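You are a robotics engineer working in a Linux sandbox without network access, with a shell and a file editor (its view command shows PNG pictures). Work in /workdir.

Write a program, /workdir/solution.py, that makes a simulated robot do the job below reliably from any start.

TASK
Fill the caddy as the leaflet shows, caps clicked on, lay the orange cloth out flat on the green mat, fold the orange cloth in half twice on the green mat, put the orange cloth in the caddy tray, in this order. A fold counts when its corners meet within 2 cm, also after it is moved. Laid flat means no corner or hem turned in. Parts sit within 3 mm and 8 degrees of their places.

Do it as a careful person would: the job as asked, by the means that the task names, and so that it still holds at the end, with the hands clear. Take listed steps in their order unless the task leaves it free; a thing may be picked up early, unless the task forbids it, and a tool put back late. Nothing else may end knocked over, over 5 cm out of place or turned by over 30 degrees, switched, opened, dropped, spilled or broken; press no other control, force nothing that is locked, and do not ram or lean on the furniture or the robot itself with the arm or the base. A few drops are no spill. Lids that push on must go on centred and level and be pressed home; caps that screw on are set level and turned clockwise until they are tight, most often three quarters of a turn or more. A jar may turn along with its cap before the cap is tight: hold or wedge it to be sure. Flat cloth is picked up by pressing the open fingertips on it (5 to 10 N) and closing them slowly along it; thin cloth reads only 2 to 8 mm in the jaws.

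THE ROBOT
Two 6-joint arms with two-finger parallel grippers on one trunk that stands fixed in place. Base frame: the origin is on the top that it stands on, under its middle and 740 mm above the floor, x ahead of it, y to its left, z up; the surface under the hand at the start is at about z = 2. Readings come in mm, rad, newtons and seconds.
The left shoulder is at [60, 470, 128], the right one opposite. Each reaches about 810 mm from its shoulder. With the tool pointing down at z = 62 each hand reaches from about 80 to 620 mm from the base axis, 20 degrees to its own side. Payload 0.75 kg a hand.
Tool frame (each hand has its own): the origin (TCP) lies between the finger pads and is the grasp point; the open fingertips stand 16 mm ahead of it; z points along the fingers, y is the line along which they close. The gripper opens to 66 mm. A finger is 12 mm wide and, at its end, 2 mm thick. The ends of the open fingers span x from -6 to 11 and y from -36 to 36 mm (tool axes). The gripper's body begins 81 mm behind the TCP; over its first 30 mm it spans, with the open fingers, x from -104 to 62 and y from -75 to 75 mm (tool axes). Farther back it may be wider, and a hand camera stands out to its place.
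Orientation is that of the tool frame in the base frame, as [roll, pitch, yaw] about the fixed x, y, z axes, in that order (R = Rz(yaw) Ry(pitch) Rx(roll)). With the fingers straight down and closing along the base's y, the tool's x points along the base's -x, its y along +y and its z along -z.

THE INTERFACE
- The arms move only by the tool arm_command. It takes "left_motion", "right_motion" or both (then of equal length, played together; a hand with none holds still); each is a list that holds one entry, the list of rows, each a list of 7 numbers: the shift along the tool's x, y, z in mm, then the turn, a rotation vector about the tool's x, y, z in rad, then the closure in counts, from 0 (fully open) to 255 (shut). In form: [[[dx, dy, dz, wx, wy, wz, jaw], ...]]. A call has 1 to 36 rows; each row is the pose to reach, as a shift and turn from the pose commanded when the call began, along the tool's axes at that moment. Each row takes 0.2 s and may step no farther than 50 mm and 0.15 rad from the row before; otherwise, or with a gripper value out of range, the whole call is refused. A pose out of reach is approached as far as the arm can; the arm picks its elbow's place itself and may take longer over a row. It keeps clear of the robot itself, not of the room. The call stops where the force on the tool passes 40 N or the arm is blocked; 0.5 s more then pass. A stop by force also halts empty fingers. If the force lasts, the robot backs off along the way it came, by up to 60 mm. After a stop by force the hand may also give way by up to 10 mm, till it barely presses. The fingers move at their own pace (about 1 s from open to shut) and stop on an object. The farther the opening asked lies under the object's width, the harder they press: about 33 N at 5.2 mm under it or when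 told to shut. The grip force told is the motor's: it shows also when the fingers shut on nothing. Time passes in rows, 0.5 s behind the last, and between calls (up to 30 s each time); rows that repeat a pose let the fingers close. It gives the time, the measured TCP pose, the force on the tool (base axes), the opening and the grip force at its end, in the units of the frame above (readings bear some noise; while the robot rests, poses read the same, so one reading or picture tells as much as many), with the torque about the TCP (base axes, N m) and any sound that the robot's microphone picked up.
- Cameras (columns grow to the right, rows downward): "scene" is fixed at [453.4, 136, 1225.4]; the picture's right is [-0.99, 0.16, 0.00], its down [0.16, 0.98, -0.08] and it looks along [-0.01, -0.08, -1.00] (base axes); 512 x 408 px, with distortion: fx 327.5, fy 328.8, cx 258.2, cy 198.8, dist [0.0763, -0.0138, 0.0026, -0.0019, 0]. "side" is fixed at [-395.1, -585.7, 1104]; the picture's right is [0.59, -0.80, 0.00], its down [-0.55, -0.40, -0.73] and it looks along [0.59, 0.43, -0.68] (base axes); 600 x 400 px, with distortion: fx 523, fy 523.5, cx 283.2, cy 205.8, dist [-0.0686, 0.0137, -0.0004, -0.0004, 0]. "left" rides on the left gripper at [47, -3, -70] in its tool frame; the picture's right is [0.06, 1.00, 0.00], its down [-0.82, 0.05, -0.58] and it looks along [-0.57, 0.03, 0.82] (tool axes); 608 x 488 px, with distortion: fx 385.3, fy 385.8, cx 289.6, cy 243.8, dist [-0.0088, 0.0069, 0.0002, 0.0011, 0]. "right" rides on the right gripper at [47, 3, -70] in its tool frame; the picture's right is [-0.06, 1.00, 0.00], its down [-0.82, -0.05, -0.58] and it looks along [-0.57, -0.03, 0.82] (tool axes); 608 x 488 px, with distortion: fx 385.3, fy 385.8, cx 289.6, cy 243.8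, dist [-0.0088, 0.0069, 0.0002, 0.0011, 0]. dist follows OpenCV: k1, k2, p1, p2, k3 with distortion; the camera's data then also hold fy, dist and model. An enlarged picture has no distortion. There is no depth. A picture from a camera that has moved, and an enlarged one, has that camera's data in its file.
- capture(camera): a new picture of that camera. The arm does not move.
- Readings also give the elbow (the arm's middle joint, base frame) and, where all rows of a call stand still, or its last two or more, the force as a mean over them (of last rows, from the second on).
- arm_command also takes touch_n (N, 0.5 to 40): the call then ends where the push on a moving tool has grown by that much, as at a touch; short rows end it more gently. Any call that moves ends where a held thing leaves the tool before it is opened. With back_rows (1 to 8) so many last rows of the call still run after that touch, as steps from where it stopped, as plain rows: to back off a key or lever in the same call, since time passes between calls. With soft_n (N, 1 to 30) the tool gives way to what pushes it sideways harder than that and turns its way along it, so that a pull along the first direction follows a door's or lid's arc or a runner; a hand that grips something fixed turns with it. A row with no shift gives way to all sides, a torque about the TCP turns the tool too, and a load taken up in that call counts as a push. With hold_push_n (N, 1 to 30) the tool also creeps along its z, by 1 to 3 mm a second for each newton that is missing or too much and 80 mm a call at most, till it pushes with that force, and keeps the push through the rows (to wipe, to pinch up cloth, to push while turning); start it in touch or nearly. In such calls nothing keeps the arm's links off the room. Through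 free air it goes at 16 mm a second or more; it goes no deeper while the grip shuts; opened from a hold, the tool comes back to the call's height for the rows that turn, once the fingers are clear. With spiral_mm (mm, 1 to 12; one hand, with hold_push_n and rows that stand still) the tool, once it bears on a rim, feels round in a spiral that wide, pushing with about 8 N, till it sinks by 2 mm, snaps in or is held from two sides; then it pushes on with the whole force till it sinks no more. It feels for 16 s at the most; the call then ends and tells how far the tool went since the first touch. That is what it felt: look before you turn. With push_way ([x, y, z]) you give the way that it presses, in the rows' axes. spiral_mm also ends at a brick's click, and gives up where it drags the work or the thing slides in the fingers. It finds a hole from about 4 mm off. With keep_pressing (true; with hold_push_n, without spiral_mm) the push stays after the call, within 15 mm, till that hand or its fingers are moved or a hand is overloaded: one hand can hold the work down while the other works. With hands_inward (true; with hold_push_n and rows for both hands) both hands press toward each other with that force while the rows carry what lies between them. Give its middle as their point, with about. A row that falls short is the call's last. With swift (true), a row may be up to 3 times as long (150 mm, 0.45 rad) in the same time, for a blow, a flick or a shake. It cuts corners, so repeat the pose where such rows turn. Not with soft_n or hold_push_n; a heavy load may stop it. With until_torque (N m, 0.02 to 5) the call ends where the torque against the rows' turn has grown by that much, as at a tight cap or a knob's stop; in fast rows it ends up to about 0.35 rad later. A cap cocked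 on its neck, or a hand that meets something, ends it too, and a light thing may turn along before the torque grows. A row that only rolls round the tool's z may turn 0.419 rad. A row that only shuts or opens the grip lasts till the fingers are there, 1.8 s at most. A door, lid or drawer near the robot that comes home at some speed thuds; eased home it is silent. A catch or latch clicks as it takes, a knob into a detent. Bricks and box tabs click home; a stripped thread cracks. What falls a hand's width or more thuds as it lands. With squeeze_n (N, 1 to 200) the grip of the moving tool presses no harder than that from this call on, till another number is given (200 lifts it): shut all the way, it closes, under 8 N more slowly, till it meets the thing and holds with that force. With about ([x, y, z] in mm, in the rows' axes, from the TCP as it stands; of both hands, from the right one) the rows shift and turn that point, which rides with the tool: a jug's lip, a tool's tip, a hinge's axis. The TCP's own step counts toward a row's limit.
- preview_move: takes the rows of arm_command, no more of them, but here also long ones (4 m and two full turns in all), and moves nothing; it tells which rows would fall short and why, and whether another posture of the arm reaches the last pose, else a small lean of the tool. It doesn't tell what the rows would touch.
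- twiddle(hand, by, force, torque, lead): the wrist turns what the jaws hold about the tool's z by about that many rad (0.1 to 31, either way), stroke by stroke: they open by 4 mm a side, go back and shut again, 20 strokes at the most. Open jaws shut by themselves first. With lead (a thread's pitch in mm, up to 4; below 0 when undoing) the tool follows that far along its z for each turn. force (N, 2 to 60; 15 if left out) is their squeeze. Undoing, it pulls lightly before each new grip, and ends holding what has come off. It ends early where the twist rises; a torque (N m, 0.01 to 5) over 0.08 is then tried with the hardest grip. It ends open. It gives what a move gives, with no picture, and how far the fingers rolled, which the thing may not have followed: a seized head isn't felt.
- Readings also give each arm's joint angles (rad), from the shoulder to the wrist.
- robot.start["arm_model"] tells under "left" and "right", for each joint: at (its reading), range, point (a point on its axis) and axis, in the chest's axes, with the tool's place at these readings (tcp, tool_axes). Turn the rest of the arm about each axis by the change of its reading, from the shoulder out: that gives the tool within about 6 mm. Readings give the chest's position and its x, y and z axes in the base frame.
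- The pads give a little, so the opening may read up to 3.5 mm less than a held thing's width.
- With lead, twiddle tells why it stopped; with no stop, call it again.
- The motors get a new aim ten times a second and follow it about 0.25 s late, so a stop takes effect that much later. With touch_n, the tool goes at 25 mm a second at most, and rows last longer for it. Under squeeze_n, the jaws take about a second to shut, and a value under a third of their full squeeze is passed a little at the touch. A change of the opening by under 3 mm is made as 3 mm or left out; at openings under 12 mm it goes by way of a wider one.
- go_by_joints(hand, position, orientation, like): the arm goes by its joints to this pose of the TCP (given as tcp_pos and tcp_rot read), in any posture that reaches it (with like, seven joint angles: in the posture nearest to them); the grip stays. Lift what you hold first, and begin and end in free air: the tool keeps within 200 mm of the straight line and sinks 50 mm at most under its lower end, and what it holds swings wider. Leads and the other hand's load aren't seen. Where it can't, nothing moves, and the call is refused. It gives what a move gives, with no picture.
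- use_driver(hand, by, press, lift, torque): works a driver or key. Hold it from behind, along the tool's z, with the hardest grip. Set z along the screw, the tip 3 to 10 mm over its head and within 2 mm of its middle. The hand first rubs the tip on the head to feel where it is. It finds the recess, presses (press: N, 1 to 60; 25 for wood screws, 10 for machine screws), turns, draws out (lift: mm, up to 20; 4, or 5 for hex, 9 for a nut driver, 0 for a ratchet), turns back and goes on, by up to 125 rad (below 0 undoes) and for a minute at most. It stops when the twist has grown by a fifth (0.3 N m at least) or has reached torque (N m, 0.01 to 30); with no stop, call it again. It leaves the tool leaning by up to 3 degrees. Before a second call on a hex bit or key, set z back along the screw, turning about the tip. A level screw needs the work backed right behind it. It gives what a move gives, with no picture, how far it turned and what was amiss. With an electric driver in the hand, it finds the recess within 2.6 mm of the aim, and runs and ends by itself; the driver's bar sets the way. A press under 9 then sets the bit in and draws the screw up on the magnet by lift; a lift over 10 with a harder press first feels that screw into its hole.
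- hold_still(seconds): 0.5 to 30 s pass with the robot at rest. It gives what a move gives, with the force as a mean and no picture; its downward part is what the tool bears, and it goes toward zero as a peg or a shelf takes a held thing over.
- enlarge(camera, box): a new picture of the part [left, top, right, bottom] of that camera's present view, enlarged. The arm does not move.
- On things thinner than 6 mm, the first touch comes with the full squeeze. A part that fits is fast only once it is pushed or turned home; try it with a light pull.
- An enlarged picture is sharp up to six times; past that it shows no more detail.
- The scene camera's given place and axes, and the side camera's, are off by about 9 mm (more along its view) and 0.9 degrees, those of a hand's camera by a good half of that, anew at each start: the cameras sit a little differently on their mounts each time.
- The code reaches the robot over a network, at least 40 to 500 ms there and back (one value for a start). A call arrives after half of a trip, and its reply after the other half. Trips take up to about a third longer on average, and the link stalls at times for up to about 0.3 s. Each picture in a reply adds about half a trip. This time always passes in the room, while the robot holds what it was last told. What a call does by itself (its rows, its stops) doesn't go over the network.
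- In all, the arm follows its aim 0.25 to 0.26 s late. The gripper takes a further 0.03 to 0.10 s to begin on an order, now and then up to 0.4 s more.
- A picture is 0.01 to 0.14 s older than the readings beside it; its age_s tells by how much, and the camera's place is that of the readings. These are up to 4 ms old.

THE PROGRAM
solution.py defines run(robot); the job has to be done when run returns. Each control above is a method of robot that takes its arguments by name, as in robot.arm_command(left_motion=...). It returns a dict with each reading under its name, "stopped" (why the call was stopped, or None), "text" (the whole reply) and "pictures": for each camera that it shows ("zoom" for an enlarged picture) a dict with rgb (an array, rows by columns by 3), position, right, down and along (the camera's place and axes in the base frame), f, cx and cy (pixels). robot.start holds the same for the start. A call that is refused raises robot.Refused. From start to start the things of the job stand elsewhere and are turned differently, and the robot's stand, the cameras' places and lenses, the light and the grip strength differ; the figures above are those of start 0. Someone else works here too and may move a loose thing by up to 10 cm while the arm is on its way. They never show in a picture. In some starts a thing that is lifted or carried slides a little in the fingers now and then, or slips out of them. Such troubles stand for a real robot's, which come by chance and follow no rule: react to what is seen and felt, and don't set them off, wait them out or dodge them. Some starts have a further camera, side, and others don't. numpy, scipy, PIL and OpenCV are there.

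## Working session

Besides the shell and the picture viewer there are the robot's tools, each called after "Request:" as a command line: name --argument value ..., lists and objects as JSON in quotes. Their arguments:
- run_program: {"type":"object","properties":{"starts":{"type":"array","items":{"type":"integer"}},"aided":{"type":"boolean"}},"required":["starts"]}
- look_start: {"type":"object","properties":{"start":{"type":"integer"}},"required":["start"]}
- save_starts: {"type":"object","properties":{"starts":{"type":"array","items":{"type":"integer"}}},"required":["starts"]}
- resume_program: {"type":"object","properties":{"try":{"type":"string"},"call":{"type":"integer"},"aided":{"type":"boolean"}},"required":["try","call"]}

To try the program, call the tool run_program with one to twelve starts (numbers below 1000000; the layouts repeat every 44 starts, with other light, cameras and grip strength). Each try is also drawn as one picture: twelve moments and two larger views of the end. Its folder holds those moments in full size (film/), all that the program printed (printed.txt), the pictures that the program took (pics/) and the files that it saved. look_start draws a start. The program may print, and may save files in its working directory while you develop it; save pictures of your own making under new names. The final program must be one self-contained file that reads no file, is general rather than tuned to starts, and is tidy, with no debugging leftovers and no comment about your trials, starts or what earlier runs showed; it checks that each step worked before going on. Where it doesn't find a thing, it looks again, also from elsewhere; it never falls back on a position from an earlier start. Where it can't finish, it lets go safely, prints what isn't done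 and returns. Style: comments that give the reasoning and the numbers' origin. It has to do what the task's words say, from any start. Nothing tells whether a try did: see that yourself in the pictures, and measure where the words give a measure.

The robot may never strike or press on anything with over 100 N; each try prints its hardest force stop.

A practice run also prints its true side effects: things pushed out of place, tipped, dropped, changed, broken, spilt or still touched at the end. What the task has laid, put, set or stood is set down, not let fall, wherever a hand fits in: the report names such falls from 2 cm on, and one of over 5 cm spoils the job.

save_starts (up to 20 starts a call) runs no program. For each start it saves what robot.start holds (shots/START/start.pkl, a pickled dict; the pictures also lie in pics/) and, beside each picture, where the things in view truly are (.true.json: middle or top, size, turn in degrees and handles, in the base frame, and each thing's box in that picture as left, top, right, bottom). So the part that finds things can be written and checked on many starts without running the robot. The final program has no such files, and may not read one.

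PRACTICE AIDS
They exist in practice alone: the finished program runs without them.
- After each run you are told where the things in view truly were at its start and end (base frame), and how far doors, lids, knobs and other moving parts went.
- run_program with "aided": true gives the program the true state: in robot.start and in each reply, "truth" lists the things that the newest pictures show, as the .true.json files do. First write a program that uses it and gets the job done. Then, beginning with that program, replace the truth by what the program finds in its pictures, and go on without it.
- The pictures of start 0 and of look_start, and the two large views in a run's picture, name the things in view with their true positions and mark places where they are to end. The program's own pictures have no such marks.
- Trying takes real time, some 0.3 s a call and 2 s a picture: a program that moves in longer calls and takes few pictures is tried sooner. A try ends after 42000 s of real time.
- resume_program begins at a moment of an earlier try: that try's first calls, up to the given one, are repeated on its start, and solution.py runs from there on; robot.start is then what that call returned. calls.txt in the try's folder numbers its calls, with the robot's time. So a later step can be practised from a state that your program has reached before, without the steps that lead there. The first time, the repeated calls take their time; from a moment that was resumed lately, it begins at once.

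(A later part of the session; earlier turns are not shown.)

```bash
cd /workdir; cat src/c_rig.py
```

```text
# ---------------------------------------------------------------------------
# The robot as a whole: moving its arms to true poses, and looking.
# ---------------------------------------------------------------------------

ROW_TIME, ROWS_A_CALL = 0.2, 36
SHUT, FULL_WIDTH = 255, 66.0
# Views of a point from which an arm's errors can be told apart, as
# (heading away from the arm's own, lean, spin, distance).
CALIBRATION_VIEWS = [(0, 0.0, 0, 400), (0.45, 0.35, 0.3, 280), (0, 0.0, 0.9, 260), (0, 0.55, 0, 270),
                     (-0.45, 0.3, -0.3, 250), (0, 0.0, -0.9, 260)]


def jaw_for(width):
    return int(round(np.clip(SHUT * (1 - width / FULL_WIDTH), 0, SHUT)))


def jaw_steps(arm, count):
    """Even steps to the opening asked for.  Under 12 mm the gripper follows no small steps, so that part is one."""
    jaws = np.linspace(jaw_for(arm.width), arm.jaw, count + 1)[1:]
    return np.where(jaws > jaw_for(13), max(arm.jaw, jaw_for(13)), jaws)


class Rig:
    def __init__(self, robot):
        self.robot = robot
        self.left, self.right = Arm("left", robot.start), Arm("right", robot.start)
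        self.arms = (self.left, self.right)
        self.fixed_cameras = [name for name in ("scene", "side") if name in robot.start["pictures"]]
        self.caddy = self.mat = self.landmarks = None
        self.surveyed, self.heard = False, []

    def rows_for(self, arm, poses):
        """What the joints have to read at each of these true poses."""
        plan = [arm.joints_for(pose, 0.08) for pose in poses]
        if any(q is None for q in plan):
            raise Setback("the %s hand cannot reach %s" % (arm.name, poses[-1][0].round()))
        return plan

    def move(self, paths, speed=190.0, turning=0.55, jaws=None, rest=0, free=True, **options):
        """Takes each arm's tool through its list of true poses along straight lines, in step.

        Speed is in mm/s and turning in rad/s.  `free` says that nothing pushes on the tools, so
        that where they end tells of the joints' friction.
        """
        corners = {arm: [arm.target or arm.pose] + list(path) for arm, path in paths.items()}
        poses = {arm: [] for arm in paths}
        for k in range(len(next(iter(paths.values())))):
            seconds = max(max(length(c[k + 1][0] - c[k][0]) / speed,
                              length(turn_of(c[k][1].T @ c[k + 1][1])) / turning) for c in corners.values())
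            count = max(1, int(np.ceil(seconds / ROW_TIME)))
            for arm, c in corners.items():
                poses[arm] += [between(c[k], c[k + 1], (n + 1) / count) for n in range(count)]
        plans = {arm: self.rows_for(arm, poses[arm] + poses[arm][-1:] * rest) for arm in paths}
        for arm, path in paths.items():
            arm.target = path[-1]
        return self.play(plans, jaws, free, **options)

    def swing(self, goals, jaws=None):
        """Takes each arm to a true pose by turning its joints evenly, which no wrist can snag on."""
        ends = {arm: self.rows_for(arm, [pose])[0] for arm, pose in goals.items()}
        count = 1 + int(max(np.abs(q - arm.q).max() for arm, q in ends.items()) / 0.12)
        for arm, pose in goals.items():
            arm.target = pose
        return self.play({arm: list(np.linspace(arm.q, q, count + 1)[1:]) for arm, q in ends.items()}, jaws)

    def play(self, plans, jaws=None, free=True, **options):
        """Sends each arm through its list of joint readings; returns the last reply."""
        before = {arm: arm.q for arm in plans}
        for arm, jaw in (jaws or {}).items():
            arm.jaw = jaw
        steps = {arm: [(arm.forward(arm.q), arm.aim)] + [(arm.forward(q), arm.command_for(q)) for q in plan]
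                 for arm, plan in plans.items()}
        rows = {arm: [] for arm in plans}
        for k in range(1, len(next(iter(steps.values())))):
            # A row may step 50 mm and 0.15 rad at the most; a longer one is cut up.
            count = 1 + int(max(max(length(s[k][1][0] - s[k - 1][1][0]) / 48,
                                    length(turn_of(s[k - 1][1][1].T @ s[k][1][1])) / 0.135) for s in steps.values()))
            for arm, s in steps.items():
                rows[arm] += [tuple(between(a, b, (n + 1) / count) for a, b in zip(s[k - 1], s[k]))
                              for n in range(count)]
        first, total = 0, len(next(iter(rows.values())))
        while first < total:
            # Beyond 1.4 rad from a call's start, rotation vectors step farther than their turns do.
            last = first + 1
            while last < min(total, first + ROWS_A_CALL) and all(
                    length(turn_of(arm.aim[1].T @ rows[arm][last][1][1])) < 1.4 for arm in rows):
                last += 1
            reply = self.send({arm: rows[arm][first:last] for arm in rows}, **options)
            first = total if reply["stopped"] else last
        for arm in plans:
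            if free and not reply["stopped"]:
                arm.learn(before[arm])
        return reply

    def send(self, rows, gradually=False, **options):
        """One call.  Rows are (reading expected, pose commanded) for each arm.

        The fingers are told their new opening at once, or gradually over the rows.
        """
        motions = {}
        for arm, steps in rows.items():
            position, axes = arm.aim
            jaws = jaw_steps(arm, len(steps)) if gradually else [arm.jaw] * len(steps)
            motions[arm.name + "_motion"] = [[
                [*map(float, axes.T @ (aim[0] - position)), *map(float, turn_of(axes.T @ aim[1])), int(round(jaw))]
                for (_, aim), jaw in zip(steps, jaws)]]
        reply = self.robot.arm_command(**motions, **options)
        self.heard.append(str(reply.get("heard", "")))
        shortfalls = [float(mm) + 100 * float(rad) for mm, rad in re.findall(r"short by ([\d.]+) mm and ([\d.]+) rad", reply["text"])]
        if max(shortfalls, default=0) > 15 and not reply["stopped"] and any(
                np.abs(motion)[..., :6].max() > 1e-6 for motion in motions.values()):
            reply["stopped"] = "out of reach"
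        for arm in self.arms:
            arm.read(reply)
        for arm, steps in rows.items():
            expected, arm.aim = steps[-1]
            if "is now the measured one" in (reply["stopped"] or "") and "touch_n" not in options:
                arm.aim = arm.reading
            elif reply["stopped"]:
                # The robot has put the command where the tool got to, which only the readings tell.
                expected, aim = min(steps, key=lambda step: length(step[0][0] - arm.reading[0])
                                    + 100 * length(turn_of(step[0][1].T @ arm.reading[1])))
                arm.aim = (aim[0] + arm.reading[0] - expected[0], aim[1])
            elif "hold_push_n" in options:
                ahead = arm.aim[1] @ options.get("push_way", Z)
                arm.aim = (arm.aim[0] + ahead * (ahead @ (arm.reading[0] - expected[0])), arm.aim[1])
            else:
                continue
            arm.goal, arm.target, arm.aim_known = arm.q, None, False
        if reply["stopped"] and "touch_n" not in options and "spiral_mm" not in options:
            raise Setback("a move was stopped: " + reply["stopped"])
        return reply

    def stay(self, jaws, rows=1, **options):
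        """Works the fingers and leaves the commanded poses as they are."""
        for arm, jaw in jaws.items():
            arm.jaw = jaw
        return self.send({arm: [(arm.reading, arm.aim)] * rows for arm in jaws}, **options)

    def settle(self, arms, within=1.5, tries=3):
        """Repeats the last pose until the tools stand that near to it."""
        for _ in range(tries):
            off = [arm for arm in arms if length(arm.pose[0] - arm.target[0]) > within]
            if not off:
                return
            for arm in off:
                arm.goal = arm.q
            self.move({arm: [arm.target] for arm in off})

    def ease_in(self, arm, pose):
        """Comes down on a pose from 20 mm above it, and returns the picture taken there.

        Every joint gets a run-up well beyond its friction, always from the same side.  So the tool
        ends within about half a millimetre of where it did the time before.
        """
        q, above = self.rows_for(arm, [pose, raised(pose, 20)])
        above = np.where(np.abs(q - above) < 0.002, q, above)
        # What the way down lacks of that is made up beforehand, up there, where nothing is near.
        extra = np.where(q > above, 1, -1) * np.maximum(0.012 + FRICTION - np.abs(q - above), 0)
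        arm.target = pose
        self.play({arm: [above] + [above - share * extra for share in (1, 1, 0.5)]
                   + list(np.linspace(above, q, 6))}, free=False)
        return self.picture(arm)

    def ease_on(self, arm, depth):
        """Goes straight down from where the tool is.  Joints that would barely move are left stuck."""
        change = self.rows_for(arm, [raised(arm.pose, -depth)])[0] - arm.q
        shares = np.linspace(0, 1, 4 + int(depth / 6))[1:]
        self.play({arm: [arm.goal + share * change * (np.abs(change) > 0.0015) for share in shares]}, free=False)
        arm.target = None

    def picture(self, arm):
        """A picture from the hand's camera, with the pose that the camera truly has."""
        picture = self.robot.capture(camera=arm.name)["pictures"][arm.name]
        if arm.gains is None:
            arm.gains = white_balance(picture["rgb"])
        camera = Camera(picture, arm.gains)
        arm.read_camera(camera)
        return camera.placed(*arm.eye(arm.pose))

    def learn_from(self, arm, camera):
        """Refines the arm's errors by the landmarks in its newest picture, and places that anew."""
        span, slack = (0.14, 15) if not arm.sightings else (0.05, 8) if len(arm.sightings) < 4 else (0.012, 3)
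        seen = Sighting(camera, self.landmarks, span, slack)
        if seen.good:
            arm.sightings.append((arm.q, seen))
            calibrate(self.arms, self.landmarks, 0.01 if self.surveyed else 100)
        return camera.placed(*arm.eye(arm.pose))

    def look(self, arm):
        return self.learn_from(arm, self.picture(arm))

    def view_of(self, arm, point, aside=0.0, lean=0.0, spin=0.0, distance=300.0, high=0.2):
        """The tool's pose that shows the point `high` rad above the picture's middle, clear of the fingers."""
        axes = tool_axes(arm.heading(point) + aside, lean, spin)
        sight = axes @ arm.mount[1] @ unit([0, -np.tan(high), 1])
        return np.asarray(point) - distance * sight - axes @ arm.mount[0], axes

    def home(self, arm):
        """A pose above the table in front of the arm's shoulder, out of the other arm's way."""
        inward = -np.sign(arm.shoulder[1])
        return at_height(arm.shoulder + 250 * level(0.3 * inward), 280), tool_axes(0.3 * inward)

    def fix_aim(self, arm):
        """Makes the commanded pose known: rows go from it, and go_by_joints alone sets it outright."""
        arm.goal = arm.q
        aim = arm.command_for(arm.q)
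        try:
            reply = self.robot.go_by_joints(hand=arm.name, position=aim[0].tolist(),
                                            orientation=Rotation.from_matrix(aim[1]).as_euler("xyz").tolist(),
                                            like=np.insert(arm.q * arm.signs, 2, 0).tolist())
        except self.robot.Refused:
            return
        arm.read(reply)
        arm.aim, arm.aim_known, arm.goal, arm.target = aim, not reply["stopped"], arm.q, None

    def rise(self, arms, height=240):
        """Lifts the hands straight up, as near to this height as they can."""
        paths = {}
        for arm in arms:
            place, axes = arm.pose
            poses = [(at_height(place, max(place[2], z)), axes) for z in np.arange(height, 0, -20)]
            paths[arm] = [next((pose for pose in poses if arm.reaches(pose)), arm.pose)]
            arm.target = None
        self.move(paths, free=False)

    def go_home(self, arms):
        self.rise(arms)
        for arm in arms:
            self.fix_aim(arm)
        self.swing({arm: self.home(arm) for arm in arms})

    def find_station(self, rough):
        """Finds caddy and mat with the left hand's camera.  The caddy so found anchors the frame."""
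        for view in CALIBRATION_VIEWS:
            self.swing({self.left: self.view_of(self.left, at_height(rough.place, 10) - 30 * Y, *view[:3], 400)})
            camera = self.picture(self.left)
            self.caddy = find_caddy(camera)
            seen = self.caddy and Sighting(camera, [self.caddy], 0.1, 25)
            self.mat = seen and seen.good and find_mat(seen.camera, self.caddy)
            if self.mat:
                self.mat.loose, self.landmarks = 8.0, [self.caddy, self.mat]
                self.learn_from(self.left, camera)
                return
        raise Trouble("the caddy and the mat were not found")

    def survey(self):
        """Finds the mat and the caddy, and calibrates both arms on them."""
        self.go_home(self.arms)
        for name in self.fixed_cameras:
            picture = self.robot.capture(camera=name)["pictures"][name]
            rough = find_caddy(Camera(picture, white_balance(picture["rgb"])))
            if rough:
                break
        else:
            raise Trouble("no fixed camera shows the caddy")
        self.find_station(rough)
        for arm in self.arms:
            # The caddy has the most edges; where it is out of reach, the arm's side of the mat serves.
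            middle = self.mat.world([0, np.sign(arm.shoulder[1]) * 130, 0])
            point = self.caddy.world([90, -50, 10]) if arm is self.left else self.mat.world([60, 90, 0])
            pictures = []
            for target in (point, middle, self.mat.world([0, 0, 0])):
                for view in CALIBRATION_VIEWS[len(arm.sightings) == 1:]:
                    poses = [self.view_of(arm, place, *view) for place in (target, middle)]
                    self.swing({arm: poses[0] if arm.reaches(poses[0], 0.6) else poses[1]})
                    pictures.append(self.look(arm).rgb)
                # The last view is of the mat alone, against which the black fingertips stand out.
                self.swing({arm: self.view_of(arm, middle, 0, 0.15, 0, 300)})
                camera = self.picture(arm)
                arm.tips = find_tips(arm, pictures + [camera.rgb])
                self.learn_from(arm, camera)
                if len(arm.sightings) >= 5 and arm.tips is not None:
                    break
            else:
                raise Trouble("the %s hand's camera could not be calibrated" % arm.name)
            self.swing({arm: self.home(arm)})
            self.mat.loose = 0.5
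        # The caddy is loose: from here on it is tracked, and only the mat still serves for calibration.
        self.surveyed = self.caddy.stale = True
        self.caddy = self.mat.caddy = Caddy(self.caddy.place)
```

```bash
cd /workdir; python3 kl.py 053 2,9,10,22 'trail|shut|far' | cut -c1-170 | head -70; cat pl2.py | head -40
```

```text
2 
  #38 trail c1:3/0.89 [66.0, 66.0] [[259,-413,1],[330,-472,1],[272,-442,45],[326,-277,1]] 0.2252.0
  #44 shut [66.0, 5.6] [[253,-411,7],[319,-461,1],[272,-447,1],[325,-282,1]] 0.238.0
  #48 far 6.7/238 c3:5/0.00 [66.0, 3.2] [[204,-353,1],[237,-444,11],[270,-208,3],[154,-185,6]] 0.2944.0
  #63 trail c2:5/0.99 [66.0, 65.8] [[199,-408,1],[244,-527,1],[266,-265,1],[148,-248,4]] 0.3230.0
  #70 shut [66.0, 1.9] [[199,-408,1],[244,-527,1],[269,-297,0],[148,-248,4]] 0.3129.0
  #75 far 1.1/284 c0:7/0.75 [66.0, 1.8] [[159,-135,8],[257,-219,3],[216,-436,11],[270,-210,4]] 0.4144.0
  #83 trail c0:7/0.75 [66.0, 66.0] [[156,-198,8],[262,-278,1],[255,-511,1],[308,-250,1]] 0.4539.0
  #89 shut [66.0, 2.2] [[178,-213,13],[260,-278,1],[255,-510,1],[309,-250,1]] 0.4343.0
9 
  #38 trail c1:2/0.93 [66.0, 66.0] [[327,-435,1],[403,-490,1],[344,-468,20],[326,-302,1]] 0.2159.0
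  #46 shut [66.0, 1.7] [[327,-435,1],[398,-470,1],[338,-470,1],[325,-304,1]] 0.256.0
  #50 far 1.4/251 c3:3/0.60 [66.0, 1.7] [[262,-262,1],[232,-404,1],[206,-399,18],[236,-161,3]] 0.2943.0
  #58 trail c3:5/0.70 [66.0, 65.8] [[264,-318,1],[227,-444,1],[204,-454,12],[237,-219,3]] 0.2832.0
  #66 shut [66.0, 10.8] [[271,-322,1],[229,-444,1],[204,-449,14],[264,-231,5]] 0.2732.0
10 
  #38 trail c1:3/0.06 [65.9, 65.9] [[291,-455,1],[331,-543,1],[272,-472,40],[380,-355,2]] 0.1965.0
  #44 shut [65.9, 6.6] [[282,-460,1],[327,-536,7],[264,-482,28],[368,-356,2]] 0.1968.0
  #48 far 0.8/266 c3:3/0.93 [65.9, 2.0] [[227,-259,3],[237,-459,2],[312,-263,3],[211,-148,3]] 0.445.0
  #56 trail c3:1/0.96 [65.9, 65.9] [[239,-298,3],[219,-511,7],[301,-308,1],[206,-205,3]] 0.4230.0
  #62 shut [65.9, 5.1] [[239,-298,3],[219,-511,7],[301,-308,1],[230,-224,3]] 0.430.0
22 
  #38 trail c1:3/0.89 [65.9, 65.9] [[291,-401,1],[373,-459,1],[307,-438,21],[321,-282,1]] 0.250.0
  #46 shut [65.9, 2.1] [[281,-396,1],[359,-457,6],[292,-446,1],[321,-287,1]] 0.1855.0
  #50 far 1.7/239 c3:15/0.37 [65.9, 1.9] [[282,-325,1],[266,-416,1],[277,-239,11],[206,-184,5]] 0.2747.0
  #58 trail c1:3/0.92 [65.9, 65.6] [[290,-375,1],[241,-503,2],[291,-276,6],[203,-227,10]] 0.339.0
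  #66 shut [65.9, 1.8] [[289,-378,1],[235,-493,1],[292,-277,7],[203,-226,8]] 0.2939.0
  #70 far 4.3/249 c3:26/0.01 [65.9, 1.8] [[285,-289,1],[259,-436,10],[282,-198,3],[217,-182,3]] 0.3249.0
  #78 trail c1:3/0.98 [65.9, 65.6] [[298,-324,1],[253,-508,2],[286,-255,1],[222,-238,3]] 0.3432.0
  #84 shut [65.9, 5.1] [[298,-324,1],[241,-488,1],[286,-256,1],[222,-239,3]] 0.3231.0
  #88 far 3.9/254 c3:22/0.02 [65.9, 2.2] [[280,-320,1],[238,-439,23],[301,-212,13],[285,-154,18]] 0.348.0
  #121 trail c1:13/0.00 [65.9, 65.9] [[281,-369,1],[241,-514,1],[293,-265,11],[279,-209,21]] 0.3236.0
  #130 shut [65.9, 5.1] [[282,-370,1],[225,-484,1],[293,-266,11],[280,-210,21]] 0.335.0
  #134 far 1.2/254 c3:7/0.72 [65.9, 2.6] [[257,-331,1],[224,-434,11],[320,-221,3],[282,-161,8]] 0.347.0
  #142 trail c3:12/0.47 [65.9, 65.9] [[258,-385,1],[233,-511,1],[317,-272,1],[275,-214,11]] 0.3231.0
  #150 shut [65.9, 1.8] [[260,-384,1],[234,-511,1],[320,-267,2],[275,-218,21]] 0.3230.0
  #171 trail c1:3/0.65 [65.9, 65.8] [[260,-384,1],[234,-512,1],[332,-281,1],[274,-213,4]] 0.3431.0
  #179 shut [65.9, 5.0] [[255,-389,1],[237,-497,14],[334,-287,1],[270,-213,4]] 0.3231.0
  #183 far 1.1/243 c3:5/0.78 [65.9, 3.2] [[256,-343,1],[231,-465,23],[318,-236,5],[287,-176,5]] 0.2944.0
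  #198 trail c3:9/0.60 [65.9, 65.9] [[256,-397,1],[230,-533,1],[316,-290,1],[284,-231,8]] 0.3229.0
  #204 shut [65.9, 1.4] [[256,-396,2],[231,-532,1],[319,-291,1],[283,-235,12]] 0.329.0
  #232 trail c1:33/0.72 [65.9, 65.9] [[256,-397,1],[231,-532,1],[328,-296,1],[291,-237,8]] 0.3229.0
  #239 shut [65.9, 6.1] [[256,-397,1],[216,-514,1],[328,-296,1],[291,-237,8]] 0.3131.0
  #243 far 1.0/314 c3:5/0.86 [65.9, 2.2] [[237,-223,4],[232,-428,14],[225,-226,3],[260,-99,7]] 0.537.0
  #251 shut [1.8, 2.2] [[238,-223,4],[232,-429,13],[225,-226,3],[244,-121,2]] 0.4737.0
  #272 shut [1.8, 1.8] [[289,-77,2],[443,-270,1],[288,-133,3],[424,66,13]] 0.4535.0
# pl2.py RUN start:call,call ... : plan views of chosen outlines -> v/a.png
from plan import *
ims=[];lab=[]
for a in sys.argv[2:]:
    s,cs=a.split(':')
    for c in cs.split(','): ims.append(show(f'runs/{sys.argv[1]}_start{s}/o{int(c):03d}.pkl',int(os.environ.get('HALF',170)))); lab.append(f'{s} {c}')
w=int(os.environ.get('W',340)); mont(ims,'v/a.png',int(os.environ.get('COLS',5)),w,w,lab)
```

```bash
cd /workdir; W=300 COLS=5 HALF=200 python3 pl2.py 053 22:38,50,58,70,78,88,121,134,232,243 9:38,50,58 10:48,56 2>&1 | tail -3; ls runs/053_start22/film | head -20
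```

```text
00_0s.png
01_18s.png
02_57s.png
03_83s.png
04_112s.png
05_147s.png
06_207s.png
07_260s.png
08_328s.png
09_408s.png
10_567s.png
11_660s.png
```

View /workdir/v/a.png

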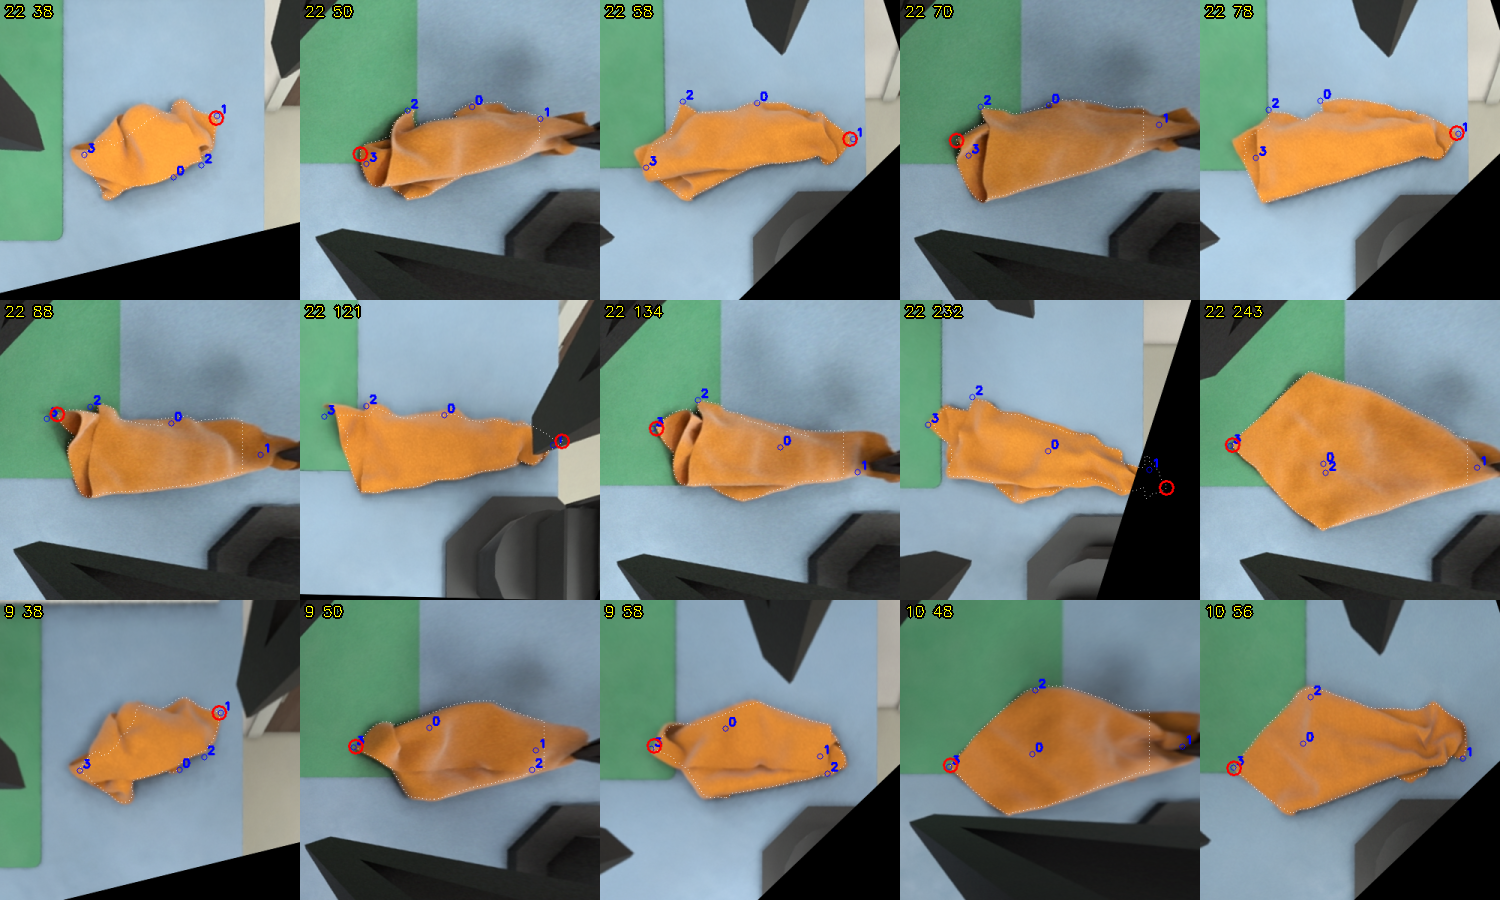

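```bash
cd /workdir; python3 kl.py 051 all | cut -c1-420 | head -12; python3 kl.py 051 2,10,26,38 'far|taut|laid' | cut -c1-150 | head -50; python3 kl.py 053 14 'trail|far|taut|laid|apex|setback|square|open' | cut -c1-170 | tail -22
```

```text
2  #38[0.18/0.22] trailc1:4. far7.7c3:25 !a move was stopped: stopped in r #58[0.12/0.15] trailc1:20. far1.3c3:2 !a hand has no room there #90[0.23/0.21] trailc1:32 !the cloth is not where it was #113[0.23/0.21] trailc1:73 !the cloth is not where it was #138[0.24/0.21] trailc1:34 !the cloth is not where it was #161[0.23/0.21] trailc1:20. far1.5c3:2x.t318/225 apex0.6c0:6.t187/169 #228[0.67/0.69] trailc0:2. far0.2c2:2.
9  #38[0.17/0.21] trailc1:3. far0.7c3:2.t352/294 apex1.0c0:6.t203/183 #94[0.93/0.96] SMOOTH #110[0.97/0.97] SMOOTH #128[0.97/0.98] SMOOTH #144[0.98/1.0] SMOOTH #161[0.97/0.98] FLAT. box [281. 146.] fill 0.950 hidden 46 box [137. 139.] fill 0.969 hidden 0 box [151. 142.] fill 0.930 hidden 0 END
10  #38[0.17/0.19] trailc1:2. far0.8c3:7 !a hand has no room there #65[0.26/0.24] trailc1:45 !the cloth is not where it was #84[0.26/0.24] trailc1:46 !the cloth is not where it was #103[0.26/0.24] trailc3:6. far0.6c1:3.t343/262 apex0.3c2:2 !a hand has no room there #147[0.55/0.56] trailc3:6. far4.1c1:27 !a move was stopped: stopped in r
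14  #38[0.16/0.19] trailc1:7. far1.7c3:3.t327/216 apex1.0c0:12.t222/192 #97[0.72/0.74] P(c2:3 c1:2).t207/179 #123[0.94/0.96] SMOOTH #141[0.98/1.0] SMOOTH #159[0.99/0.99] SMOOTH #177[0.98/0.99] FLATx. box [283. 147.] fill 0.959 hidden 37 box [138. 137.] fill 0.964 hidden 0 box [149. 138.] fill 0.953 hidden 0 END
19  #38[0.16/0.2] trailc1:2. far0.6c3:2.t340/281 apex0.6c0:2.t201/186 #94[0.94/0.95] SMOOTH #110[0.97/0.98] SMOOTH #128[0.98/0.99] FLAT. box [280. 146.] fill 0.954 hidden 52 box [136. 137.] fill 0.949 hidden 0 box [150. 137.] fill 0.941 hidden 0 END
22  #38[0.16/0.2] trailc1:2. far0.7c3:2.t348/291 apex0.3c2:2.t225/199 #92[0.90/0.91] SMOOTH #108[0.96/0.97] SMOOTH #125[0.96/0.97] FLAT. box [281. 143.] fill 0.964 hidden 31 box [135. 137.] fill 0.979 hidden 0 box [149. 137.] fill 0.932 hidden 0 END
26  #38[0.19/0.2] trailc1:20x. far4.9c3:3 !a move was stopped: stopped in r
38  #38[0.18/0.2] trailc1:7. far0.8c3:3.t331/237 apex0.4c2:2.t210/198 #95[0.64/0.68] trailc2:3x. far2.7c0:93 !a move was stopped: stopped in r #128[0.14/0.16] trailc0:77. far2.6c2:37 !a move was stopped: stopped in r #150[0.18/0.22] trailc0:67. far1.7c0:25.t247/191 apex1.6c3:5 !a hand has no room there #189[0.33/0.34] trailc2:33. far3.1c0:38 !a move was stopped: stopped in r #210[0.16/0.18] trailc1:17x. far0.7c3:8.t3
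2 
  #48 far 7.7 c3:25/0.00 [66.0, 2.0] [[198,-269,1],[231,-419,10],[262,-183,3],[209,-175,3]] 0.2863.0
  #69 far 1.3 c3:2/0.62 [66.0, 2.3] [[201,-277,16],[270,-410,22],[144,-240,18],[171,-199,1]] 0.253.0
  #172 far 1.5 c3:2/0.50 [66.0, 1.7] [[184,-221,1],[218,-388,1],[249,-249,3],[200,-118,3]] 0.3436.0
  #197 taut 318 from 225 asked 345 F49 [1.7, 1.8] [[122,-141,159],[127,-283,265],[192,-107,291],[165,53,297]] 0.27341.0
  #198 laid [1.6, 1.7] [[250,-103,8],[388,-270,9],[416,-102,5],[441,45,19]] 0.5450.0
  #214 taut 187 from 169 asked 196 F4 [1.6, 1.8] [[543,-144,280],[598,-127,97],[551,44,169],[566,46,281]] 0.18327.0
  #215 laid [1.6, 1.7] [[179,-151,9],[428,-121,22],[342,37,4],[198,53,3]] 0.6548.0
  #240 far 0.2 c2:2/1.00 [66.0, 1.6] [[232,-429,20],[277,-213,3],[143,-69,1],[240,-175,3]] 0.4452.0
  #252 taut 342 from 278 asked 354 F23 [1.8, 1.7] [[133,-343,311],[176,-139,211],[155,56,294],[143,-143,151]] 0.19318.0
  #253 laid [1.7, 1.7] [[409,-334,31],[348,-135,3],[421,53,12],[267,-139,5]] 0.4836.0
  #271 taut 195 from 174 asked 201 F10 [1.7, 1.8] [[577,-158,81],[568,59,151],[524,49,267],[558,-162,280]] 0.2318.0
  #272 laid [1.7, 1.8] [[451,-171,5],[379,42,20],[170,50,3],[196,-176,3]] 0.7938.0
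  #296 far 0.9 c2:3/0.88 [65.8, 1.9] [[231,-416,10],[202,-263,15],[225,-69,5],[184,-193,1]] 0.3733.0
  #309 taut 347 from 289 asked 350 F14 [2.0, 1.9] [[151,-322,296],[169,-138,187],[142,54,296],[144,-114,171]] 0.17317.0
  #310 laid [2.0, 1.9] [[425,-319,15],[314,-143,3],[417,50,23],[284,-109,6]] 0.443.0
  #374 far 3.4 c2:19/0.04 [66.0, 1.8] [[212,-411,1],[178,-229,13],[289,-122,16],[150,-244,4]] 0.3343.0
10 
  #48 far 0.8 c3:7/0.93 [65.9, 2.7] [[200,-324,1],[237,-422,1],[174,-378,37],[233,-223,7]] 0.2266.0
  #116 far 0.6 c1:3/0.97 [65.9, 2.0] [[236,-231,3],[172,-103,1],[191,-187,3],[239,-416,9]] 0.3446.0
  #131 taut 343 from 262 asked 352 F18 [9.0, 2.0] [[196,-140,190],[159,64,269],[137,-118,159],[160,-320,291]] 0.28321.0
  #132 laid [8.6, 2.0] [[364,-125,3],[407,57,3],[277,-101,3],[437,-314,14]] 0.4941.0
  #160 far 4.1 c1:27/0.02 [65.9, 2.3] [[222,-245,4],[176,-129,3],[236,-280,3],[237,-397,11]] 0.3940.0
26 
  #58 far 4.9 c3:3/0.01 [65.9, 2.3] [[238,-194,3],[221,-397,1],[271,-239,3],[171,-152,1]] 0.3738.0
38 
  #48 far 0.8 c3:3/0.93 [66.0, 3.1] [[300,-270,3],[239,-420,11],[193,-196,1],[166,-128,1]] 0.3749.0
  #62 taut 331 from 237 asked 345 F27 [1.8, 2.1] [[163,-193,219],[152,-338,284],[201,-176,148],[144,29,289]] 0.24330.0
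  #63 laid [1.8, 2.1] [[336,-201,9],[430,-326,5],[272,-173,3],[418,26,13]] 0.3951.0
  #82 taut 210 from 198 asked 226 F-2 [1.9, 1.6] [[570,-163,189],[602,-212,90],[545,-203,286],[543,10,278]] 0.14322.0
  #83 laid [1.8, 1.6] [[351,-144,6],[456,-200,3],[182,-206,12],[177,9,8]] 0.6339.0
  #117 far 2.7 c0:93/0.09 [66.0, 1.6] [[233,-225,36],[302,-236,8],[231,-418,29],[302,-224,17]] 0.3336.0
  #139 far 2.6 c2:37/0.10 [66.0, 1.1] [[187,-397,1],[232,-232,3],[97,-108,14],[299,-177,3]] 0.434.0
  #161 far 1.7 c0:25/0.37 [66.0, 2.2] [[202,-212,3],[306,-309,6],[188,-399,45],[256,-237,3]] 0.3445.0
  #174 taut 247 from 191 asked 261 F26 [1.6, 2.2] [[155,29,313],[196,-117,208],[115,-206,328],[151,-86,187]] 0.18328.0
  #175 laid [1.6, 2.2] [[432,26,23],[375,-118,7],[400,-197,56],[321,-84,5]] 0.2956.0
  #199 far 3.1 c0:38/0.05 [65.7, 1.9] [[218,-156,23],[178,-272,7],[211,-394,16],[267,-197,4]] 0.3243.0
  #228 far 0.7 c3:8/0.95 [65.7, 1.9] [[234,-217,20],[225,-364,10],[215,-254,17],[223,-113,9]] 0.4242.0
  #241 taut 335 from 254 asked 347 F16 [1.6, 1.9] [[145,-113,177],[160,-283,264],[157,-193,186],[157,46,287]] 0.22321.0
  #242 laid [1.6, 1.9] [[261,-107,3],[397,-281,10],[323,-195,14],[426,43,10]] 0.4342.0
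  #259 taut 198 from 178 asked 207 F7 [1.6, 1.6] [[550,-195,280],[574,-222,96],[581,19,69],[551,19,276]] 0.14315.0
  #260 laid [1.8, 1.6] [[170,-195,12],[417,-206,12],[428,46,3],[169,25,12]] 0.8638.0
  #286 taut 197 from 192 asked 199 F-11 [1.6, 1.6] [[548,-183,291],[583,-201,105],[604,46,99],[557,11,287]] 0.15323.0
  #287 laid [1.6, 1.6] [[182,-196,17],[429,-205,12],[445,46,3],[182,19,10]] 0.8638.0
  #379 taut 195 from 190 asked 201 F-10 [1.6, 1.8] [[552,-190,291],[588,-201,102],[610,51,99],[554,13,290]] 0.15327.0
  #380 laid [1.6, 1.8] [[186,-187,10],[442,-206,11],[448,53,3],[185,23,15]] 0.938.0
  #125 taut 187 from 183 asked 200 F8 [1.5, 1.8] [[541,-132,273],[529,-174,83],[551,22,38],[528,41,292]] 0.13317.0
  #126 laid [1.5, 1.8] [[178,-156,3],[444,-138,3],[432,83,3],[166,49,26]] 0.8136.0
  #128 open [42.9, 45.0] [[173,-145,0],[436,-134,3],[433,83,3],[158,84,1]] 0.8422.0
  #137 square 0.831 sides [272. 239. 264. 227.] flaws [0.3 2.1 1.5 0.8] off 56 hidden 0 [65.7, 66.0] [[172,-130,1],[434,-133,3],[434,84,3],[159,87,4]] 0.8522.0
  #137 trail c2:2/1.00 [65.7, 66.0] [[172,-130,1],[434,-133,3],[434,84,3],[159,87,4]] 0.8522.0
  #150 far 2.0/315 c0:5/0.26 [65.7, 1.8] [[201,-97,3],[253,-194,3],[225,-418,1],[311,-208,3]] 0.3741.0
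  #162 taut 343 from 276 asked 353 F26 [2.1, 1.8] [[157,67,307],[167,-133,152],[145,-305,283],[196,-97,238]] 0.17326.0
  #163 laid [2.1, 1.8] [[410,65,30],[272,-122,3],[406,-298,1],[347,-92,3]] 0.4246.0
  #165 open [2.1, 44.7] [[413,69,30],[274,-122,3],[430,-308,1],[347,-89,3]] 0.4734.0
  #169 apex 3.5 c1:3/0.03 [2.1, 66.0] [[416,72,32],[277,-118,3],[429,-281,1],[347,-84,3]] 0.4834.0
  #181 taut 207 from 186 asked 215 F-8 [2.1, 2.1] [[532,53,279],[547,-158,295],[567,-146,83],[561,63,172]] 0.17318.0
  #182 laid [2.4, 2.1] [[161,54,23],[181,-160,12],[417,-172,8],[350,82,22]] 0.7437.0
  #184 open [44.4, 43.8] [[163,63,8],[184,-161,0],[416,-171,8],[351,82,22]] 0.7725.0
  #194 square 0.765 sides [196. 249. 258. 243.] flaws [2.1 0.7 3.6 0.9] off 128 hidden 0 [66.0, 65.7] [[165,66,7],[182,-158,1],[416,-171,8],[351,82,22]] 0.7826.0
  #194 trail c2:6/0.95 [66.0, 65.7] [[165,66,7],[182,-158,1],[416,-171,8],[351,82,22]] 0.7826.0
  #205 far 4.9/314 c0:24/0.01 [66.0, 1.8] [[166,-108,6],[253,-238,3],[222,-432,16],[261,-229,3]] 0.4141.0
  #208 open [66.0, 44.1] [[174,-166,9],[249,-300,1],[256,-515,0],[270,-281,1]] 0.4539.0
  #213 trail c0:8/0.62 [66.0, 66.0] [[174,-166,9],[249,-300,1],[255,-512,2],[270,-281,1]] 0.4538.0
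  #222 setback a move was stopped: out of reach [66.0, 1.8] [[223,-361,14],[246,-234,3],[320,-106,11],[252,-253,3]] 0.2699.0
  #256 square 0.210 sides [129. 160.  82. 116.] flaws [2.1 3.2 2.3 3.7] off 371 hidden 160 [66.0, 65.7] [[457,-473,38],[506,-485,1],[526,-386,5],[483,-518,1]] 0.1980.0
  #256 trail c3:49/0.09 [66.0, 65.7] [[457,-473,38],[506,-485,1],[526,-386,5],[483,-518,1]] 0.1980.0
  #281 setback the pinch missed the cloth [66.0, 65.7] [[482,-418,-739],[494,-465,-715],[484,-639,-727],[399,-506,-739]] 0.29-705.0
```

```bash
cd /workdir; python3 kl.py 053 19,22,26,38 'far.*/3[0-9][0-9]|taut|laid|apex' | cut -c1-150 | grep -v "15,3\]\|^$" | head -48; W=300 COLS=5 HALF=220 python3 pl2.py 053 14:150,169,194,137 26:95 2>&1 | tail -3; ls runs/053_start14/o*.pkl runs/053_start26/o*.pkl runs/053_start19/o*.pkl| sed 's/.*start//' | tr '\n' ' '
```

```text
19 
  #93 far 0.4/341 c2:2/0.99 [66.0, 1.9] [[246,-435,34],[198,-182,5],[257,-73,3],[190,-234,1]] 0.3634.0
  #105 taut 352 from 307 asked 354 F-2 [1.9, 1.9] [[175,-320,316],[179,-128,134],[158,72,291],[146,-116,161]] 0.18316.0
  #106 laid [1.9, 1.9] [[449,-318,37],[292,-123,12],[430,74,13],[299,-108,9]] 0.3837.0
  #112 apex 4.2 c3:12/0.02 [1.9, 66.0] [[419,-302,1],[294,-119,12],[434,77,13],[302,-104,9]] 0.3836.0
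  #125 taut 229 from 188 asked 246 F-6 [1.9, 1.6] [[556,-219,78],[555,42,82],[555,45,278],[536,-196,310]] 0.15318.0
  #126 laid [1.9, 1.6] [[448,-208,10],[442,58,3],[179,53,12],[181,-189,40]] 0.9140.0
  #190 laid [1.9, 1.8] [[493,-159,9],[491,-149,7],[216,-159,4],[216,-156,8]] 0.4830.0
22 
  #243 far 1.0/314 c3:5/0.86 [65.9, 2.2] [[237,-223,4],[232,-428,14],[225,-226,3],[260,-99,7]] 0.537.0
  #257 taut 343 from 273 asked 351 F7 [1.8, 2.2] [[122,-138,180],[168,-311,292],[202,-144,138],[162,57,296]] 0.33316.0
  #258 laid [1.8, 2.2] [[280,-143,10],[427,-305,17],[284,-148,3],[421,55,17]] 0.3942.0
  #264 apex 1.5 c0:8/0.50 [1.8, 65.9] [[264,-104,9],[443,-270,1],[288,-135,3],[426,61,17]] 0.4635.0
  #275 taut 207 from 188 asked 215 F3 [1.8, 1.8] [[556,-156,278],[555,-201,78],[579,54,66],[559,49,285]] 0.14311.0
  #276 laid [1.8, 1.8] [[188,-168,11],[455,-196,3],[448,70,6],[186,54,22]] 0.8937.0
  #338 laid [2.2, 1.8] [[218,-158,10],[491,-156,3],[495,-154,3],[216,-158,6]] 0.4927.0
26 
  #50 far 1.1/315 c3:3/0.80 [65.9, 2.3] [[231,-292,3],[223,-432,35],[264,-213,3],[191,-101,4]] 0.5335.0
  #63 taut 335 from 283 asked 342 F14 [2.0, 2.3] [[96,-132,193],[153,-305,315],[220,-133,161],[152,63,288]] 0.4315.0
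  #64 laid [2.0, 2.3] [[272,-121,15],[412,-296,33],[297,-126,3],[411,62,10]] 0.4534.0
  #70 apex 0.6 c0:14/0.97 [2.0, 65.9] [[265,-104,14],[418,-285,18],[298,-119,3],[417,66,10]] 0.4834.0
  #83 taut 200 from 186 asked 215 F5 [2.0, 1.6] [[542,-171,284],[564,-184,94],[588,56,79],[552,34,278]] 0.13318.0
  #84 laid [2.0, 1.2] [[199,-156,1],[421,-194,13],[449,60,12],[178,45,10]] 0.8234.0
38 
  #48 far 0.7/312 c3:3/0.94 [66.0, 1.6] [[237,-203,3],[245,-431,4],[344,-198,3],[146,-114,1]] 0.5639.0
  #60 taut 346 from 274 asked 353 F22 [1.8, 1.6] [[106,-154,178],[167,-346,285],[225,-170,154],[151,36,287]] 0.43316.0
  #61 laid [1.8, 1.6] [[268,-153,8],[427,-337,3],[300,-170,3],[408,37,11]] 0.4735.0
  #67 apex 0.7 c0:6/0.96 [1.8, 66.0] [[255,-121,8],[446,-301,3],[304,-157,3],[414,42,10]] 0.5335.0
  #79 taut 199 from 188 asked 215 F1 [1.8, 1.6] [[548,-192,287],[551,-235,86],[585,25,76],[549,11,283]] 0.16324.0
  #80 laid [1.8, 1.6] [[177,-194,12],[442,-232,8],[444,39,7],[175,19,10]] 0.8939.0
14/o038.pkl 14/o048.pkl 14/o056.pkl 14/o070.pkl 14/o078.pkl 14/o092.pkl 14/o114.pkl 14/o137.pkl 14/o150.pkl 14/o169.pkl 14/o194.pkl 14/o205.pkl 14/o213.pkl 14/o256.pkl 19/o038.pkl 19/o061.pkl 19/o069.pkl 19/o093.pkl 19/o112.pkl 19/o137.pkl 19/o153.pkl 19/o171.pkl 19/o196.pkl 19/o217.pkl 19/o236.pkl 26/o038.pkl 26/o050.pkl 26/o070.pkl 26/o095.pkl 
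```

```bash
cd /workdir; W=300 COLS=5 HALF=230 python3 pl2.py 053 14:92,114,137,150,169,194 26:50,70,95 19:93,112,137 22:264,287 38:91 2>&1 | tail -3
```

```text
(no output)
```

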